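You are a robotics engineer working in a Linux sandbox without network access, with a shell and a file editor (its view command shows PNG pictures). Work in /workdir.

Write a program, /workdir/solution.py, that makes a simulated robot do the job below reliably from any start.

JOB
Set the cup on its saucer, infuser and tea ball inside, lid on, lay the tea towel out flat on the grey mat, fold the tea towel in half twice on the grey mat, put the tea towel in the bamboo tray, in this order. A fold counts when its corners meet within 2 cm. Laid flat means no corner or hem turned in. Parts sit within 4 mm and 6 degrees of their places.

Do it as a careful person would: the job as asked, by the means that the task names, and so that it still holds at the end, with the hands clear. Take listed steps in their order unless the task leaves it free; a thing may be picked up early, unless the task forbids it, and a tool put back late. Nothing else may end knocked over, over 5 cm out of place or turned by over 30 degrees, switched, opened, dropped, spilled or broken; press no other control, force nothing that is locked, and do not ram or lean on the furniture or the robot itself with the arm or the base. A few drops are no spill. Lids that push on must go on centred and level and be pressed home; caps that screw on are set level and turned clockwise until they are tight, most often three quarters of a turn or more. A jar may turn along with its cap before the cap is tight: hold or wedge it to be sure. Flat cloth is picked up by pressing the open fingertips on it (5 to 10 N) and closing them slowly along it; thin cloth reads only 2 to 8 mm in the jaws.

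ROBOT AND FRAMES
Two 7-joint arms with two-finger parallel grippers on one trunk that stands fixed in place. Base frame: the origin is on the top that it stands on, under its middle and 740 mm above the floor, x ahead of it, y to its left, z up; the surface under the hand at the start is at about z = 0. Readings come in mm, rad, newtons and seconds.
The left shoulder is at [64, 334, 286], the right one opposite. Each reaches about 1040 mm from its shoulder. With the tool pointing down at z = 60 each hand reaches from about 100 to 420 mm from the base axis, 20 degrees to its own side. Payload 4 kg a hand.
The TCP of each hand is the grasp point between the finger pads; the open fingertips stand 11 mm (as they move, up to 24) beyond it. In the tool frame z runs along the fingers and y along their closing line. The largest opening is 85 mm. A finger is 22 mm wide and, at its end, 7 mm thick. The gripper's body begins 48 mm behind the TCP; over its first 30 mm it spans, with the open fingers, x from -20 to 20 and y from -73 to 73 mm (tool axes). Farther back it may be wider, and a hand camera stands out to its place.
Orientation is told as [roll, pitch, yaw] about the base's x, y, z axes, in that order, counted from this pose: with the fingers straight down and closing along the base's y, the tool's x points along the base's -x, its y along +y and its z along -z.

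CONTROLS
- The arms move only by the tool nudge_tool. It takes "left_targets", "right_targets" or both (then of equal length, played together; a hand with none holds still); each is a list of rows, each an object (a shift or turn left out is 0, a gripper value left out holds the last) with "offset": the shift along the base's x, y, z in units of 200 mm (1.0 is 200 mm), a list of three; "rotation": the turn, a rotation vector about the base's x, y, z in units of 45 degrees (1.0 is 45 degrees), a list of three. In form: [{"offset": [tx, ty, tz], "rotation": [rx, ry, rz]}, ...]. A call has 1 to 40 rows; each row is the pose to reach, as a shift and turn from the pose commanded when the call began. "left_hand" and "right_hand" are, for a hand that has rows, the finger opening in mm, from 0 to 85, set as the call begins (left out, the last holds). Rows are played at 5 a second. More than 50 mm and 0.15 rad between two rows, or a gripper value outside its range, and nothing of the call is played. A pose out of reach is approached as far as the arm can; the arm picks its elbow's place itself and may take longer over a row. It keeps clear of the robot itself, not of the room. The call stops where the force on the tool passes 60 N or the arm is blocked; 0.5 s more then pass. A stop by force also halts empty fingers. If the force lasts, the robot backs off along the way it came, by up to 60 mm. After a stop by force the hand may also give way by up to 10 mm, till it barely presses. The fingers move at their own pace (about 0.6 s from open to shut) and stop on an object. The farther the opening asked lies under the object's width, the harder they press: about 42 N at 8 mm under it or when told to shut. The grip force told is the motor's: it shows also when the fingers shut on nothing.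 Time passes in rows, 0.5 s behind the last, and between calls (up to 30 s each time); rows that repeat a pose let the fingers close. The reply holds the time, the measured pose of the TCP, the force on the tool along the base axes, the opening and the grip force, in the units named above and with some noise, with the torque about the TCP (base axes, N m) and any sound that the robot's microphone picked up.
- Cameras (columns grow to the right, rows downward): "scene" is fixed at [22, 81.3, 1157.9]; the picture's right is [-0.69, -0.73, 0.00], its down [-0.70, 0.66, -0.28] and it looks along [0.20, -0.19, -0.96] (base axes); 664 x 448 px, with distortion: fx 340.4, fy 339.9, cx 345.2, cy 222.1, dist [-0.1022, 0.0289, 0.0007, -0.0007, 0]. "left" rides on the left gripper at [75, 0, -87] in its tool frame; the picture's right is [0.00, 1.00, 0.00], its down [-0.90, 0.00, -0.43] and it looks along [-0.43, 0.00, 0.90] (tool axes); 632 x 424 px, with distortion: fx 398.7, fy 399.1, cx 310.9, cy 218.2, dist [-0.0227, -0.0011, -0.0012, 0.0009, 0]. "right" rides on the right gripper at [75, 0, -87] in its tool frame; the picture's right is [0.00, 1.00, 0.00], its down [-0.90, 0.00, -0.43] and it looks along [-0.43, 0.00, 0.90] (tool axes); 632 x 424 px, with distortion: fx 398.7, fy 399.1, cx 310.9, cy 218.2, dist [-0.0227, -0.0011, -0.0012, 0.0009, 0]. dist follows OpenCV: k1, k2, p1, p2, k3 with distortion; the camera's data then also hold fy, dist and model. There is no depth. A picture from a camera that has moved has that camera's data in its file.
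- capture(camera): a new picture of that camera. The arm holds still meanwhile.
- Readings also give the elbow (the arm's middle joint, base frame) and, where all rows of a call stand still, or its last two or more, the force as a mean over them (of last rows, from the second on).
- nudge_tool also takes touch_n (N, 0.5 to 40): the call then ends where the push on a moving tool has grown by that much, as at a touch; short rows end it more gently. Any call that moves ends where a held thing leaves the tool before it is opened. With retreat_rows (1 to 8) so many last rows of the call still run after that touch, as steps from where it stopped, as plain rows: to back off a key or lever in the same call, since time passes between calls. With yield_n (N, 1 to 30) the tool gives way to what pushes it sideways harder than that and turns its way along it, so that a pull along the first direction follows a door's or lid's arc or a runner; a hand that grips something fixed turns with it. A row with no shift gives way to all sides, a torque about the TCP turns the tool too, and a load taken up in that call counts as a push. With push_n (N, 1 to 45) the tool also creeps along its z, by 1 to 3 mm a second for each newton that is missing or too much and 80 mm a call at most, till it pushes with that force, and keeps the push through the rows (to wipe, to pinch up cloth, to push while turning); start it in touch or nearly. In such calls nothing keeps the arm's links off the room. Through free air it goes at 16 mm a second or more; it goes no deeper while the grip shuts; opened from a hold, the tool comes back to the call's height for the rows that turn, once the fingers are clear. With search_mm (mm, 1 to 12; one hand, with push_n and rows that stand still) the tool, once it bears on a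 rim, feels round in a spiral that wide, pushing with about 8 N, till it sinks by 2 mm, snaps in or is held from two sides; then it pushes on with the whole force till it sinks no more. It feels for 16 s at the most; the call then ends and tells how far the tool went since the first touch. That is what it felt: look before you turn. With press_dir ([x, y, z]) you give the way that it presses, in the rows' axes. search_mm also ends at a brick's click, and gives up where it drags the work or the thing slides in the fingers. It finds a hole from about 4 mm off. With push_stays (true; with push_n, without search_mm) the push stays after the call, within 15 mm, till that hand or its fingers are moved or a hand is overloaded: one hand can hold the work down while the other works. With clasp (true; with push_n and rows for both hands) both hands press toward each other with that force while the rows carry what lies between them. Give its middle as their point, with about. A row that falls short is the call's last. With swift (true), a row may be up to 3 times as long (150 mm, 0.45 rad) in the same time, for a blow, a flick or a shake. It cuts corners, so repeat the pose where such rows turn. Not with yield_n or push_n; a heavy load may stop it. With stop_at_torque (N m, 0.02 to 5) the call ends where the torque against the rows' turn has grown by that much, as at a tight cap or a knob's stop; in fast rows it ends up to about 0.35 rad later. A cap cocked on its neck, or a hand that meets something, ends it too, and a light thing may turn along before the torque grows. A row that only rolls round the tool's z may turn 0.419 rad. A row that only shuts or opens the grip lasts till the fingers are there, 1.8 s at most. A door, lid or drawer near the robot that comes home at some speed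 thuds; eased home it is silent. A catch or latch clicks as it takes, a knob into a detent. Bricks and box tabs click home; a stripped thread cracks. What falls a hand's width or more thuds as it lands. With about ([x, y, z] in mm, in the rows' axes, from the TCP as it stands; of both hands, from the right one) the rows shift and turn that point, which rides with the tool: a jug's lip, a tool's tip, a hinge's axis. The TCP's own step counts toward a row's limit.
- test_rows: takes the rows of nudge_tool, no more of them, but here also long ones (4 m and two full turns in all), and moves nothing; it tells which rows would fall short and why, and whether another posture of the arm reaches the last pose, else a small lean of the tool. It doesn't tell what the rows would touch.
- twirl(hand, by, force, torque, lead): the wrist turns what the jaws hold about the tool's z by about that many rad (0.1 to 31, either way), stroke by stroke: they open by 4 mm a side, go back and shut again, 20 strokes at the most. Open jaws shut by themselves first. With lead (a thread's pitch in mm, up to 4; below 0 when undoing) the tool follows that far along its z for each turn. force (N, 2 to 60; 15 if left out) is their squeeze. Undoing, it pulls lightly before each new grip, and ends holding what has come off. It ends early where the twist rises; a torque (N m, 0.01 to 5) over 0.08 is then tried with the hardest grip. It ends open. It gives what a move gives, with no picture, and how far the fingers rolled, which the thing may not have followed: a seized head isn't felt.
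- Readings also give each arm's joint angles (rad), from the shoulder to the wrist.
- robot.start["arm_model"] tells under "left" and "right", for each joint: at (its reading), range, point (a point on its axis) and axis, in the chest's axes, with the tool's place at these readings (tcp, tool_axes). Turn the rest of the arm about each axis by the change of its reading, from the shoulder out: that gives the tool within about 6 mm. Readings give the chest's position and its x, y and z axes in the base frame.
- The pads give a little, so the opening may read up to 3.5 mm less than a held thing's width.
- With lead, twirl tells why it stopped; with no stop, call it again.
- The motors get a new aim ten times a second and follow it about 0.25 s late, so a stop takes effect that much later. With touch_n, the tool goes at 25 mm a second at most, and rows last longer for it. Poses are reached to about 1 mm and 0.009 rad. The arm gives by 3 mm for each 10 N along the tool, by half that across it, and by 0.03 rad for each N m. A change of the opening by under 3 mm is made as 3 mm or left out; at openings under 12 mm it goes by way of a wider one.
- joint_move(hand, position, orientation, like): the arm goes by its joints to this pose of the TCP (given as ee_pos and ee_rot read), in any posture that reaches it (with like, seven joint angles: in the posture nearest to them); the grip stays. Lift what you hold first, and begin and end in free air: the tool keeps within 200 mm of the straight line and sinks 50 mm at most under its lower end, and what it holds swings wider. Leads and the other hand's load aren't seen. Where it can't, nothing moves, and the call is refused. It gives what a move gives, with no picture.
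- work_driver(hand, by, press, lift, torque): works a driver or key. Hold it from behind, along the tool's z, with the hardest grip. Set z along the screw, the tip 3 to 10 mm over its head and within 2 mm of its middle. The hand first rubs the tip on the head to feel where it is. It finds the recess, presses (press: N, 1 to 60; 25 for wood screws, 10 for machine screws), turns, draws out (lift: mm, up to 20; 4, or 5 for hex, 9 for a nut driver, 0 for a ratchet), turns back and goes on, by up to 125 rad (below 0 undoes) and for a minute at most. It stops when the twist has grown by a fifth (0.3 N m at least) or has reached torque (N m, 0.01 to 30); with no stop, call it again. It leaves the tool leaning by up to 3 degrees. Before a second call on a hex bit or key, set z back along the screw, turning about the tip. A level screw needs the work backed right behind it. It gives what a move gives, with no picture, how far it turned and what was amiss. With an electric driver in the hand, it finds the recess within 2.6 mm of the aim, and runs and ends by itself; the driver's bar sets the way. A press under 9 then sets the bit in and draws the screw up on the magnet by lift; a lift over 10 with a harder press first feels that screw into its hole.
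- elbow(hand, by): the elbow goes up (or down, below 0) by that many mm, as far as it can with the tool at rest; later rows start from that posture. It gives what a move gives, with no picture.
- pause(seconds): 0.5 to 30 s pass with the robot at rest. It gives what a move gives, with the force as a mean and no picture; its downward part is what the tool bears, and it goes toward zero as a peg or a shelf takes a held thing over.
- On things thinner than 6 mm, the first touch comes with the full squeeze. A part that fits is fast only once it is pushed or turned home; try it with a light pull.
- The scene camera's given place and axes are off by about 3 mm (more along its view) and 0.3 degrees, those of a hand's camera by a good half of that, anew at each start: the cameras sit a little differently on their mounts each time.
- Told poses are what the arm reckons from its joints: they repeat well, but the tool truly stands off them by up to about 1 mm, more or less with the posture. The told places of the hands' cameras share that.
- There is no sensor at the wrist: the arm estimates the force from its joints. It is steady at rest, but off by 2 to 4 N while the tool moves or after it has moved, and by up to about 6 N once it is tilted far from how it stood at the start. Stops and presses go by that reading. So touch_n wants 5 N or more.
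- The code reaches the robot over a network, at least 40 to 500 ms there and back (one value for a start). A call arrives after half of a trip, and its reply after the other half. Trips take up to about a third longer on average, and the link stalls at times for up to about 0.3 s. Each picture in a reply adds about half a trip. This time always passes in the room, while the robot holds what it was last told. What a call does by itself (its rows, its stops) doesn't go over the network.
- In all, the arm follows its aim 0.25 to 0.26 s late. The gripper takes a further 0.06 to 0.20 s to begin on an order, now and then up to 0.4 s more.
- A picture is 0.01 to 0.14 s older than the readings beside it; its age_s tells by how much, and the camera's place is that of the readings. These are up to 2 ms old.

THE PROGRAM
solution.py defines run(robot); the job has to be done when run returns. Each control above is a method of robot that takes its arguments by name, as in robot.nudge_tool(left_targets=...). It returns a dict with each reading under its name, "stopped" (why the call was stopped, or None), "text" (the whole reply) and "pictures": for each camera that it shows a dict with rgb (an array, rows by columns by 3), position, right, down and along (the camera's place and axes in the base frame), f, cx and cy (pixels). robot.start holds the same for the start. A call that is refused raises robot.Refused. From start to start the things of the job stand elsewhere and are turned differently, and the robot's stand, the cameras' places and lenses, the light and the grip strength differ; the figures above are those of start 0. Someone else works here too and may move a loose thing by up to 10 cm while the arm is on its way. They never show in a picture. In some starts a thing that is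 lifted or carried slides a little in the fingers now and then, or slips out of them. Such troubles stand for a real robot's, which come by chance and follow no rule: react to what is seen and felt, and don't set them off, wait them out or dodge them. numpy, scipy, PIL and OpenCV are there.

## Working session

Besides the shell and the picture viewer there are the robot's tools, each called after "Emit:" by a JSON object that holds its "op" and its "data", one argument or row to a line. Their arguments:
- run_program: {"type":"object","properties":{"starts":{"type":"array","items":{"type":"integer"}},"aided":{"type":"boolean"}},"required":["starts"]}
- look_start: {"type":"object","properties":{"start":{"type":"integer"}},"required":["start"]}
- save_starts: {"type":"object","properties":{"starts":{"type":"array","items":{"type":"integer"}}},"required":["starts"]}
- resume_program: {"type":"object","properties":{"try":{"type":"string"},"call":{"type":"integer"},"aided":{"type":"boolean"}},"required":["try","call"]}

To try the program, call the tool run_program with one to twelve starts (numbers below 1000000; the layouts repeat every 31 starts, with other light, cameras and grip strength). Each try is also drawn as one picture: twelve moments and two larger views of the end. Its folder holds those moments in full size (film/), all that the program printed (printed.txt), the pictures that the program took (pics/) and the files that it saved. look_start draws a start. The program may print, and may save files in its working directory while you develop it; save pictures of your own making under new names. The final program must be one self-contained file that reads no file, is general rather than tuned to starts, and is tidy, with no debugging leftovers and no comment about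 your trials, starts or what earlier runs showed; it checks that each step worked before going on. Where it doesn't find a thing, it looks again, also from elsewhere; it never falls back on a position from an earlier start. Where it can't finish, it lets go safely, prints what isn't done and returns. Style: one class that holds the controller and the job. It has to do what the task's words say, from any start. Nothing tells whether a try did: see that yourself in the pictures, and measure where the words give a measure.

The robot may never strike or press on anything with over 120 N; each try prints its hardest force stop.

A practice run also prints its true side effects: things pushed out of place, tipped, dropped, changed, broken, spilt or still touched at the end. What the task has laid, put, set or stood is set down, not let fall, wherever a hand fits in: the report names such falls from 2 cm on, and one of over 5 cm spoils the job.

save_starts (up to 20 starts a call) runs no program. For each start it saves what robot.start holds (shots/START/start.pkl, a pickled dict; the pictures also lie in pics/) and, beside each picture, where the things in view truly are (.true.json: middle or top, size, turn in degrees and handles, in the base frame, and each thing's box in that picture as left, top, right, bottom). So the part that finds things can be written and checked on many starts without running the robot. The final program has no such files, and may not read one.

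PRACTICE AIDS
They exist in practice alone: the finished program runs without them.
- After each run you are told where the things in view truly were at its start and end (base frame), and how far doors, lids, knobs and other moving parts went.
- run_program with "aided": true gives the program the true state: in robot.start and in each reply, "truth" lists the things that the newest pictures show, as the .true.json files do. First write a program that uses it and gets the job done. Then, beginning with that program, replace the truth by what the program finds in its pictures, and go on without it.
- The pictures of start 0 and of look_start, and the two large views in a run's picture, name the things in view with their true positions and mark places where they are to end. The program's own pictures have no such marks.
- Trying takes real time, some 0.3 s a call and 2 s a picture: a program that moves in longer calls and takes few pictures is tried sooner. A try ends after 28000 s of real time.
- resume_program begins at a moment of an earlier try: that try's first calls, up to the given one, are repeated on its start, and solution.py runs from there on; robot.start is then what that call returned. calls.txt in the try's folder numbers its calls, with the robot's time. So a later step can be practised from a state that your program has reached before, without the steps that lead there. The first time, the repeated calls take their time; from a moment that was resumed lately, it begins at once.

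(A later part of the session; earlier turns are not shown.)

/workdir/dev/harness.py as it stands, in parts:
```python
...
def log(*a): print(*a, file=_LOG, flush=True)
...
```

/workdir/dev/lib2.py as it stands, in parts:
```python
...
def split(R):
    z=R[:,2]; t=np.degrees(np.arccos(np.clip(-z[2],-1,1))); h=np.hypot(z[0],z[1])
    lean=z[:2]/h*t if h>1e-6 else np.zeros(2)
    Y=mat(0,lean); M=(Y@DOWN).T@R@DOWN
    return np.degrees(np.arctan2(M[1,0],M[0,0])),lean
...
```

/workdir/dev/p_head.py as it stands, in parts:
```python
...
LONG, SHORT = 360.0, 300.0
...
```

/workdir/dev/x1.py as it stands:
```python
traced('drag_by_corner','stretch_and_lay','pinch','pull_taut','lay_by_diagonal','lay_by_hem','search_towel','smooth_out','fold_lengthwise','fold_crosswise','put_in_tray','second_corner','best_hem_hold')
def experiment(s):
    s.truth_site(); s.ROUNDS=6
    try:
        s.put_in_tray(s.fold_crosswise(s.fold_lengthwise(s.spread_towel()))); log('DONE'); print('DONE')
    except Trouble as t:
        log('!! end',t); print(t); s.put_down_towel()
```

```bash
cd /workdir/dev; cat > brief.py <<'E'
import sys,glob,re
for d in sorted(glob.glob(f'/workdir/runs/{sys.argv[1]}*'),key=lambda d:int(d.split('start')[-1])):
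    out=[]
    for l in open(d+'/log.txt'):
        l=l.rstrip()
        m=re.match(r'#(\d+) cap (left|right) \[\[.*\]\] ([\d.]+)',l)
        if m: out.append(f'#{m[1]}:{float(m[3])*100:.0f}')
        elif l.startswith('>> '):
            w=l.split(); k={'drag_by_corner':'DRAG','lay_by_diagonal':'diag','smooth_out':'smooth','fold_lengthwise':'FOLD1','fold_crosswise':'FOLD2','put_in_tray':'TRAY','search_towel':'search'}.get(w[1])
            if w[1]=='lay_by_hem': k=('S' if w[2][:3]=='300' else 'L')+w[3][:3]
            if w[1]=='lay_by_diagonal': k='D'+w[2][:3]
            if k: out.append(k)
        elif l.startswith('!!'): out.append(l.replace('trouble ','')[:60])
        elif 'FELL SHORT' in l: out.append('SHORT!')
        elif 'leant' in l or 'passed' in l or 'blocked' in l: out.append('HIT!'+l.split()[0])
        elif 'TRUE fold' in l: out.append('spread='+l.split()[4])
        elif l.startswith(('real','DONE','Traceback')): out.append(l[:12])
    print(d.split('start')[-1]+':',' '.join(out))
E
python3 brief.py 055; grep -h "FLAT?" ../runs/055_start{1,2,9,7,17}/log.txt | cut -c1-150
```

```text
1: search #4:20 DRAG #11:38 D425 #23:48 S262 #36:90 search #41:90 #44:90 #47:90 S270 #62:89 search #67:89 S280 #82:97 search #87:97 #90:97 #93:97 smooth #105:99 search #110:99 S275 #126:99 smooth #132:98 !! end the towel does not lie flat real 1175
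2: search #4:17 DRAG #11:40 D432 #23:45 !! the towel is not in the fingers #37:25 DRAG #45:30 L317 #57:36 DRAG #65:44 S229 #78:95 smooth #84:96 S274 #100:98 smooth #112:97 !! end the towel does not lie flat real 1438
4: search #4:21 DRAG #11:51 D433 #23:61 S253 #36:87 search #41:87 !! the towel is not in the fingers #50:87 search #55:87 L309 #69:78 S242 #84:95 smooth #90:96 !! the towel is not in the fingers #99:96 !! end the towel does not lie flat real 923
5: search #4:32 DRAG #11:36 D444 #23:52 S284 #36:90 !! stopped in row 12 (left hand): the held thing left the to #51:25 DRAG !! the towel is not in the fingers #60:25 DRAG #68:57 L333 #81:85 L330 #94:63 L328 #107:68 !! end the towel does not lie flat real 1191
6: search #4:18 DRAG #11:44 D463 #23:52 L313 #35:70 L327 #48:75 L319 #61:70 L333 #74:77 L342 #87:65 DRAG !! stopped in row 4 (right hand): the held thing left the to #97:68 !! end the towel does not lie flat real 1054
7: search #4:19 DRAG !! stopped in row 20 (right hand): the held thing left the t #14:23 DRAG #22:40 L354 #34:58 DRAG #42:44 D437 #54:46 !! the towel is not in the fingers #65:48 DRAG #73:36 D411 #85:50 S237 #98:81 search #103:81 L303 #117:78 S271 #132:93 !! end the towel does not lie flat real 1483
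9: search #4:21 DRAG #11:45 D443 #23:52 S261 #36:84 L322 #50:72 L320 #64:77 S251 #79:99 smooth #88:99 S272 #104:99 !! end the towel does not lie flat real 1069
10: search #4:21 DRAG #11:42 D410 #23:53 HIT!#29 L336 HIT!#30 #35:61 DRAG #43:40 L332 HIT!#50 !! stopped in row 14 (right hand): the force on the tool pas #58:85 L334 HIT!#66 !! stopped in row 14 (right hand): the force on the tool pas #74:80 S237 #89:83 S227 #104:79 S217 #119:76 !! end the towel does not lie flat real 1382
12: search #4:25 DRAG #11:41 D429 #23:50 !! the towel is not in the fingers #34:49 DRAG #42:48 D459 #54:52 !! the towel is not in the fingers #65:53 !! stopped in row 5 (right hand): the held thing left the to #80:37 DRAG #88:61 D421 #100:55 !! the towel is not in the fingers #111:57 DRAG SHORT! !! fell short SHORT! #122:49 DRAG HIT!#128 !! stopped in row 16 (right hand): the force on the tool pas #133:52 !! end the towel does not lie flat real 1391
17: search #4:20 DRAG #11:47 D426 #23:58 S257 #36:84 S267 #52:97 smooth #61:99 S274 #77:98 smooth #89:96 search #94:96 S275 #109:98 FOLD1 #122:50 spread=6 !! end the folded towel is not to be seen real 1185
24: search #4:19 DRAG #11:31 S243 #24:47 search #29:47 DRAG SHORT! !! fell short SHORT! #40:22 DRAG #48:50 D424 #60:52 S219 #73:78 S274 #88:83 search #93:83 S268 #108:81 search #113:81 S272 #128:87 !! end the towel does not lie flat real 1540
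30: search #4:28 DRAG #11:40 D458 #23:48 S266 #36:94 search #41:94 #44:94 #47:94 smooth #56:89 search #61:89 !! the towel is not in the fingers #71:90 search #76:90 DRAG #83:39 D449 #95:55 S278 #108:96 smooth #120:91 search #125:91 #127:91 #130:91 S277 #145:92 !! end the towel does not lie flat real 1504
   FLAT? False 0.9 area 0.877 [296. 355.] [-24. -61.] az -25 [[-101, -279], [-224, 54], [-32, -253], [38, -228], [176, -176]]
   FLAT? False 0.89 area 0.864 [301. 347.] [-26. -48.] az -35 [[-144, -245], [-70, -232], [4, -219], [78, -206], [152, -193]]
   FLAT? False 0.97 area 0.963 [300. 360.] [-13. -23.] az -38 [[-141, -219], [-183, 139], [156, -184]]
   FLAT? False 0.99 area 0.975 [304. 361.] [-39.  -2.] az -37 [[-215, 156], [137, -159]]
   FLAT? False 0.99 area 0.968 [299. 361.] [  1. -38.] az -42 [[162, -209]]
   FLAT? False 0.98 area 0.964 [301. 362.] [ 35. -78.] az -39 []
   FLAT? False 0.95 area 0.908 [298. 347.] [  1. -61.] az -42 [[-138, -243], [159, -226]]
   FLAT? False 0.96 area 0.916 [297. 351.] [ -2. -63.] az -43 [[-143, -244], [154, -232], [140, 118]]
   FLAT? False 0.98 area 0.942 [299. 353.] [ -0. -33.] az -40 [[-134, -222], [164, -195], [133, 156]]
   FLAT? False 0.97 area 0.943 [301. 355.] [ 36. -70.] az -38 [[-91, -265], [164, 124]]
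   FLAT? False 0.99 area 0.959 [298. 359.] [ -5. -28.] az -46 [[142, -209], [145, 150]]
   FLAT? False 0.99 area 0.961 [297. 361.] [ -5. -29.] az -45 [[142, -210], [145, 151]]
   FLAT? False 0.99 area 0.958 [299. 359.] [ 4. -7.] az -46 [[-149, -184], [151, -189]]
   FLAT? False 0.93 area 0.902 [293. 360.] [  8. -21.] az -50 [[-121, 171], [-81, -194], [-8, -200], [97, 152], [138, -213], [170, 145]]
   FLAT? False 0.97 area 0.952 [301. 354.] [ 15. -39.] az -52 [[-157, -195], [141, -234]]
   FLAT? False 0.99 area 0.967 [301. 362.] [ 16. -43.] az -52 [[142, -241]]
   FLAT? False 0.98 area 0.948 [300. 361.] [-18. -49.] az -42 [[-158, -238], [-8, -229], [67, -225], [142, -220]]
   FLAT? False 0.96 area 0.905 [297. 353.] [ -15. -103.] az -42 [[-153, -287], [-79, -283], [-5, -279], [69, -275], [143, -271]]
   FLAT? True 0.98 area 0.965 [301. 364.] [  4. -13.] az -46 []
```

```bash
cd /workdir/dev; ls; wc -l p_*.py harness.py x1.py; cat mk.sh; cat p_head.py p_geom.py
```

```text
brief.py
brief.sh
cam.py
counter
e1.py
e2.py
e3.py
e4.py
e5.py
fake.py
fk.py
harness.py
last.sh
lib0.py
lib1.py
lib2.py
mk.sh
o.png
old
p_cloth.py
p_clothvis.py
p_geom.py
p_head.py
pics.py
s0.png
s12.png
s24.png
sheet.py
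site_truth.py
t_corner.py
t_off.py
t_tips.py
tips.npy
truths.pkl
vis.py
vs.py
x1.py
x2.py
x3.py
xlib.py
xx.py
  456 p_cloth.py
   77 p_clothvis.py
  288 p_geom.py
   50 p_head.py
   82 harness.py
    7 x1.py
  960 total
cd /workdir/dev; cat p_head.py p_geom.py p_clothvis.py p_cloth.py $(ls p_more*.py 2>/dev/null) harness.py site_truth.py $1 > ../solution.py; python3 -m py_compile ../solution.py; date
"""Assemble a tea cup on its saucer, then spread, fold and put away a tea towel.

Lengths are in mm and angles in degrees, in the robot's base frame. A hand's pose
is the vector [x, y, z, yaw, pitch, roll] of its shut fingertips: pitch leans the
fingers toward the azimuth yaw (away from the hand camera) and roll leans them
along their closing line.
"""
from itertools import permutations, product

import cv2
import numpy as np
from scipy.spatial.transform import Rotation

HANDS = ("left", "right")
OTHER = {"left": "right", "right": "left"}
UP = np.array([0.0, 0.0, 1.0])

# The robot.
TOOL_DOWN = np.diag([-1.0, 1.0, -1.0])
TIP = 24.0                      # shut fingertips beyond the TCP
WRIST = 334.0                   # wrist joint behind the fingertips
UPPER_ARM, FOREARM = 421.0, 314.0
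CAMERA_PLACE = np.array([75.0, 0.0, -87.0 - TIP])
CAMERA_AXIS = np.array([-0.43, 0.0, 0.903])
OPEN = 85.0

# The towel: its sides, and where along a side the first white stripe runs.
LONG, SHORT = 360.0, 300.0
STRIPE = 0.08
SURE = 0.6                      # stripe score from which a tip is taken for a corner
PINCH = 37.0                    # opening for a pinch


class Trouble(Exception):
    """A step did not work out."""


class TeaService:
    """The controller and the job."""

    def __init__(self, robot):
        self.robot = robot
        self.state = robot.start
        self.shoulder = {"left": np.array([60.0, 330.0, 286.0]), "right": np.array([60.0, -330.0, 286.0])}
        self.holding = set()
        self.random = np.random.default_rng(0)

    @staticmethod
    def note(trouble):
        print(f"Trying again: {trouble}.")

    # ------------------------------------------------------------------ geometry

    @staticmethod
    def azimuth(d):
        return np.degrees(np.arctan2(d[1], d[0]))

    @staticmethod
    def heading(angle):
        return np.array([np.cos(np.radians(angle)), np.sin(np.radians(angle)), 0.0])

    @staticmethod
    def wrapped(angle):
        return (angle + 180) % 360 - 180

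    @staticmethod
    def unit(d):
        return d / max(np.linalg.norm(d), 1e-9)

    @staticmethod
    def cross(a, b):
        return a[..., 0] * b[..., 1] - a[..., 1] * b[..., 0]

    @staticmethod
    def gap(a, b):
        """Distance seen from above."""
        return np.hypot(a[..., 0] - b[..., 0], a[..., 1] - b[..., 1])

    @staticmethod
    def axes(pose):
        """The tool's axes, as columns."""
        turn = Rotation.from_euler("z", pose[3], degrees=True)
        lean = Rotation.from_rotvec([pose[5], -pose[4], 0.0], degrees=True)
        return (turn * lean).as_matrix() @ TOOL_DOWN

    @staticmethod
    def fingers(pose):
        """The direction in which the fingers point, for one pose or many."""
        yaw, pitch, roll = np.radians(pose[..., 3]), np.radians(pose[..., 4]), np.radians(pose[..., 5])
        lean = np.hypot(pitch, roll)
        k = np.sinc(lean / np.pi)
        return np.stack([k * (pitch * np.cos(yaw) - roll * np.sin(yaw)),
                         k * (pitch * np.sin(yaw) + roll * np.cos(yaw)), -np.cos(lean)], -1)

    def bearing(self, hand, point):
        return self.azimuth(point[:3] - self.shoulder[hand])

    def twist(self, hand, pose):
        """Yaw counted from the arm's own direction; the wrist has its stops at 0 and 360."""
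        return pose[3] - self.bearing(hand, pose)

    def make_pose(self, hand, point, yaw, pitch=0.0, roll=0.0):
        bearing = self.bearing(hand, point)
        return np.array([*point[:3], bearing + (yaw - bearing) % 360, pitch, roll])

    def in_reach(self, hand, pose):
        """Whether elbow and wrist stay inside their ranges, for one pose or many."""
        along = self.fingers(pose)
        wrist = pose[..., :3] - WRIST * along - self.shoulder[hand]
        span, out = np.linalg.norm(wrist, axis=-1), np.hypot(wrist[..., 0], wrist[..., 1])
        bend = np.arccos(np.clip((FOREARM ** 2 + span ** 2 - UPPER_ARM ** 2) / (2 * FOREARM * span), -1, 1))
        slope = np.arctan2(wrist[..., 2], out) - bend
        outward = (wrist[..., :2] * along[..., :2]).sum(-1) / out
        straightness = outward * np.cos(slope) + along[..., 2] * np.sin(slope)
        return (span > 266) & (span < 710) & (straightness > np.cos(np.radians(108)))

    def eased(self, hand, pose):
        """The pose, turned and leaned as little as it takes to bring it into reach."""
        pose = pose.copy()
        pose[3] = self.bearing(hand, pose) + np.clip(self.twist(hand, pose), 22, 338)
        outward = self.heading(-self.twist(hand, pose))[:2]
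        leans = np.arange(0, 80, 0.5)
        tries = np.tile(pose, (2 * len(leans), 1))
        tries[:, 4:] += np.stack([leans, -leans], 1).reshape(-1, 1) * outward
        return tries[np.argmax(self.in_reach(hand, tries))]

    @staticmethod
    def shifted(pose, shift):
        return pose + np.r_[shift, 0.0, 0.0, 0.0]

    # -------------------------------------------------------------------- motion

    def command(self, name, **arguments):
        reply = getattr(self.robot, name)(**arguments)
        if "left_ee_pos" in reply:
            self.state = reply
        return reply

    def pose(self, hand):
        turn = Rotation.from_euler("xyz", self.state[hand + "_ee_rot"])
        x, y, z, w = turn.as_quat()
        yaw = 2 * np.degrees(np.arctan2(z, w))
        lean = (Rotation.from_euler("z", -yaw, degrees=True) * turn).as_rotvec(degrees=True)
        tip = np.array(self.state[hand + "_ee_pos"]) - TIP * turn.apply(UP)
        return self.make_pose(hand, tip, yaw, -lean[1], lean[0])

    def width(self, hand):
        return self.state[hand + "_gripper_width"]

    def rows_through(self, paths, step, rigid):
        """Poses, one for each row and hand, that lead through the given waypoints in step."""
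        rows = {hand: [self.pose(hand)] for hand in paths}
        for leg in range(max(len(path) for path in paths.values())):
            ends = {hand: path[min(leg, len(path) - 1)] for hand, path in paths.items()}
            if not rigid:
                ends = {hand: self.eased(hand, end) for hand, end in ends.items()}
            count = 1
            while True:
                pieces, worst = {}, 0.0
                for hand, end in ends.items():
                    piece = list(np.linspace(rows[hand][-1], end, count + 1))
                    if not rigid:
                        piece[1:-1] = [self.eased(hand, pose) for pose in piece[1:-1]]
                    change = np.diff(piece, axis=0)
                    tcp = np.array(piece)[:, :3] - TIP * self.fingers(np.array(piece))
                    turn = np.hypot(np.abs(change[:, 3]), np.linalg.norm(change[:, 4:], axis=1))
                    worst = max(worst, np.linalg.norm(np.diff(tcp, axis=0), axis=1).max() / step, turn.max() / 7.8)
                    pieces[hand] = piece[1:]
                if worst <= 1:
                    break
                if count > 150:
                    raise Trouble("no smooth way for the arm")
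                count = max(count + 1, int(count * min(worst, 8)))
            for hand, piece in pieces.items():
                rows[hand] += piece
        return rows

    def move(self, paths, step=47.0, opening=None, hold=0, rigid=False, **options):
        """Lead each hand through its waypoints. Returns why the move was stopped, if it was.

        Unless rigid is set, a hand may lean a little to keep within reach.
        """
        paths = {hand: list(np.atleast_2d(path)) for hand, path in paths.items()}
        rows = {hand: poses + poses[-1:] * hold for hand, poses in self.rows_through(paths, step, rigid).items()}
        for first in range(0, max(len(poses) for poses in rows.values()) - 1, 40):
            arguments, goals = dict(options), {}
            for hand, poses in rows.items():
                frames = [self.axes(pose) for pose in poses[first:first + 41]]
                tcps = [pose[:3] - TIP * frame[:, 2] for pose, frame in zip(poses[first:], frames)]
                arguments[hand + "_targets"] = [
                    {"offset": ((tcp - tcps[0]) / 200).tolist(),
                     "rotation": (Rotation.from_matrix(frame @ frames[0].T).as_rotvec(degrees=True) / 45).tolist()}
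                    for tcp, frame in zip(tcps[1:], frames[1:])]
                goals[hand] = poses[first + len(frames) - 1]
                if opening is not None:
                    arguments[hand + "_hand"] = float(opening)
            stopped = self.command("nudge_tool", **arguments)["stopped"]
            if stopped:
                return stopped
            if "push_n" not in options and any(
                    np.linalg.norm(self.pose(hand)[:3] - goal[:3]) > 12 for hand, goal in goals.items()):
                return "fell short"
        return None

    def go(self, paths, **options):
        """A move that has to arrive."""
        stopped = self.move(paths, **options)
        if stopped:
            raise Trouble(stopped)

    def grip(self, hands, opening, **options):
        self.move({hand: self.pose(hand) for hand in hands}, opening=opening, rigid=True, **options)

    def raised(self, hand, height):
        """The hand's present pose, but at least that high."""
        pose = self.pose(hand)
        pose[2] = max(pose[2], height)
        return pose

    def straighten(self, hand):
        """Bring a wandering elbow back above the line from shoulder to wrist."""
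        joints = self.state[hand + "_joint angles"]
        if joints[1] > 0 and abs(joints[2]) < 0.45:
            return
        pose, mirror = self.pose(hand), 1 if hand == "right" else -1
        like = [mirror * np.radians(self.bearing(hand, pose)), 0.45, 0.0, 1.35, 0.0, 1.35,
                mirror * np.radians(self.twist(hand, pose) - 180)]
        try:
            self.command("joint_move", hand=hand, position=self.state[hand + "_ee_pos"],
                         orientation=self.state[hand + "_ee_rot"], like=like)
        except self.robot.Refused:
            self.command("elbow", hand=hand, by=200)

    # ------------------------------------------------------------- keeping clear

    def hand_shape(self, pose, opening):
        """Centres and radii of balls that cover the fingers, the camera and the wrist."""
        half = opening / 2
        paired = ((0, half + 3, -12, 12), (0, half + 8, -34, 14), (0, half / 2 + 34, -64, 21),
                  (0, 42, -98, 30), (78, 30, -115, 28))
        balls = np.array([[x, side * y, z, radius] for x, y, z, radius in paired for side in (1, -1)]
                         + [[0, 0, -back, 48] for back in (160, 220, 280, WRIST)])
        return pose[:3] + balls[:, :3] @ self.axes(pose).T, balls[:, 3]

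    def outside(self, thing, points):
        """How far points lie outside a thing's footprint, a rectangle with rounded corners."""
        offset = points - thing["centre"]
        local = np.stack([offset @ self.heading(thing["yaw"] + turn) for turn in (0, 90)], -1)
        excess = np.abs(local) - thing["half"] + thing["rounding"]
        return np.linalg.norm(np.maximum(excess, 0), axis=-1) + np.minimum(excess.max(-1), 0) - thing["rounding"]

    def clearance(self, pose, opening, things):
        """The least distance between a hand and any of the things."""
        centres, radii = self.hand_shape(pose, opening)
        return min((np.hypot(np.maximum(self.outside(thing, centres), 0),
                             np.maximum(centres[:, 2] - thing["top"], 0)) - radii).min() for thing in things)

    def between_hands(self, poses, opening):
        (first, radii), (second, others) = (self.hand_shape(pose, opening) for pose in poses)
        return (np.linalg.norm(first[:, None] - second, axis=-1) - radii[:, None] - others).min()

    def cleared(self, hand, pose, opening):
        """The pose, leaned as little as it takes to keep the hand off the things around."""
        for lean in range(0, 36, 7):
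            tries = [pose + np.r_[0, 0, 0, 0, lean * self.heading(way)[:2]] for way in range(0, 360, 45)]
            room = [self.clearance(one, opening, self.obstacles) if self.in_reach(hand, one) else -1 for one in tries]
            if max(room) > 3:
                return tries[np.argmax(room)]
        return pose

    @staticmethod
    def block(centre, yaw, half, rounding, top):
        return {"centre": np.r_[centre[:2], 0.0], "yaw": yaw, "half": np.array(half), "rounding": rounding, "top": top}

    def post(self, centre, radius, top):
        return self.block(centre, 0.0, radius, radius, top)

    # ------------------------------------------------------------------- cameras

    def capture(self, camera):
        return self.command("capture", camera=camera)["pictures"][camera]

    @staticmethod
    def project(picture, points):
        """Pixel places of points of the base frame."""
        ray = points - picture["position"]
        depth = np.maximum(ray @ picture["along"], 1e-3)
        x = np.clip(ray @ picture["right"] / depth, -1.5, 1.5)
        y = np.clip(ray @ picture["down"] / depth, -1.5, 1.5)
        k1, k2, p1, p2, k3 = picture.get("dist", np.zeros(5))
        r2 = x * x + y * y
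        radial = 1 + r2 * (k1 + r2 * (k2 + r2 * k3))
        column = picture["f"] * (x * radial + 2 * p1 * x * y + p2 * (r2 + 2 * x * x)) + picture["cx"]
        row = picture.get("fy", picture["f"]) * (y * radial + p1 * (r2 + 2 * y * y) + 2 * p2 * x * y) + picture["cy"]
        return np.stack([column, row], -1)

    @staticmethod
    def sample(image, places):
        places = places.astype(np.float32)
        return cv2.remap(image, places[..., 0], places[..., 1], cv2.INTER_LINEAR)

    def top_view(self, picture, centre, half, scale=1.0):
        """The level plane through centre, as seen from above, and which part of it the picture shows.

        Returns the image, the mask and the place of the image's first pixel; columns run along x
        and rows along y, scale mm each.
        """
        origin = np.asarray(centre, float) - [half, half, 0]
        count = int(2 * half / scale)
        x, y = np.meshgrid(*[np.arange(0, count + 4, 4) * scale] * 2)
        coarse = self.project(picture, origin + np.stack([x, y, 0 * x], -1)).astype(np.float32)
        pixels = self.sample(coarse, np.stack(np.meshgrid(*[np.arange(count) / 4] * 2), -1))
        seen = np.zeros(picture["rgb"].shape[:2], np.uint8)
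        seen[2:-2, 2:-2] = 1
        for outline in picture.get("fingers", []):
            cv2.fillConvexPoly(seen, outline, 0)
        return self.sample(picture["rgb"], pixels), self.sample(seen, pixels) > 0, origin

    def hand_picture(self, hand):
        """A picture of the hand's camera, with the outlines of the fingers in it."""
        picture = dict(self.capture(hand))
        pose, inner = self.pose(hand), self.width(hand) / 2 - 1
        tips = -13 * (self.width(hand) / OPEN) ** 3 + 2
        solid = np.array([[x, y, z] for x in (-13, 13)
                          for y, z in ((inner, tips), (inner + 11, tips), (inner, -65), (inner + 55, -65))])
        picture["fingers"] = [
            cv2.convexHull(self.project(picture, pose[:3] + (solid * [1, side, 1]) @ self.axes(pose).T).astype(np.int32))
            for side in (1, -1)]
        return picture

    def view_pose(self, hand, point, yaw, distance, pitch=-20.0):
        """A pose from which the point shows in the middle of the picture's unhidden part."""
        pose = self.make_pose(hand, point, yaw, pitch)
        sight = self.unit(CAMERA_AXIS + [0.06, 0.0, 0.03])
        for _ in range(8):
            pose[:3] = point - self.axes(pose) @ (CAMERA_PLACE + distance * sight)
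            pose = self.eased(hand, pose)
        return pose
```

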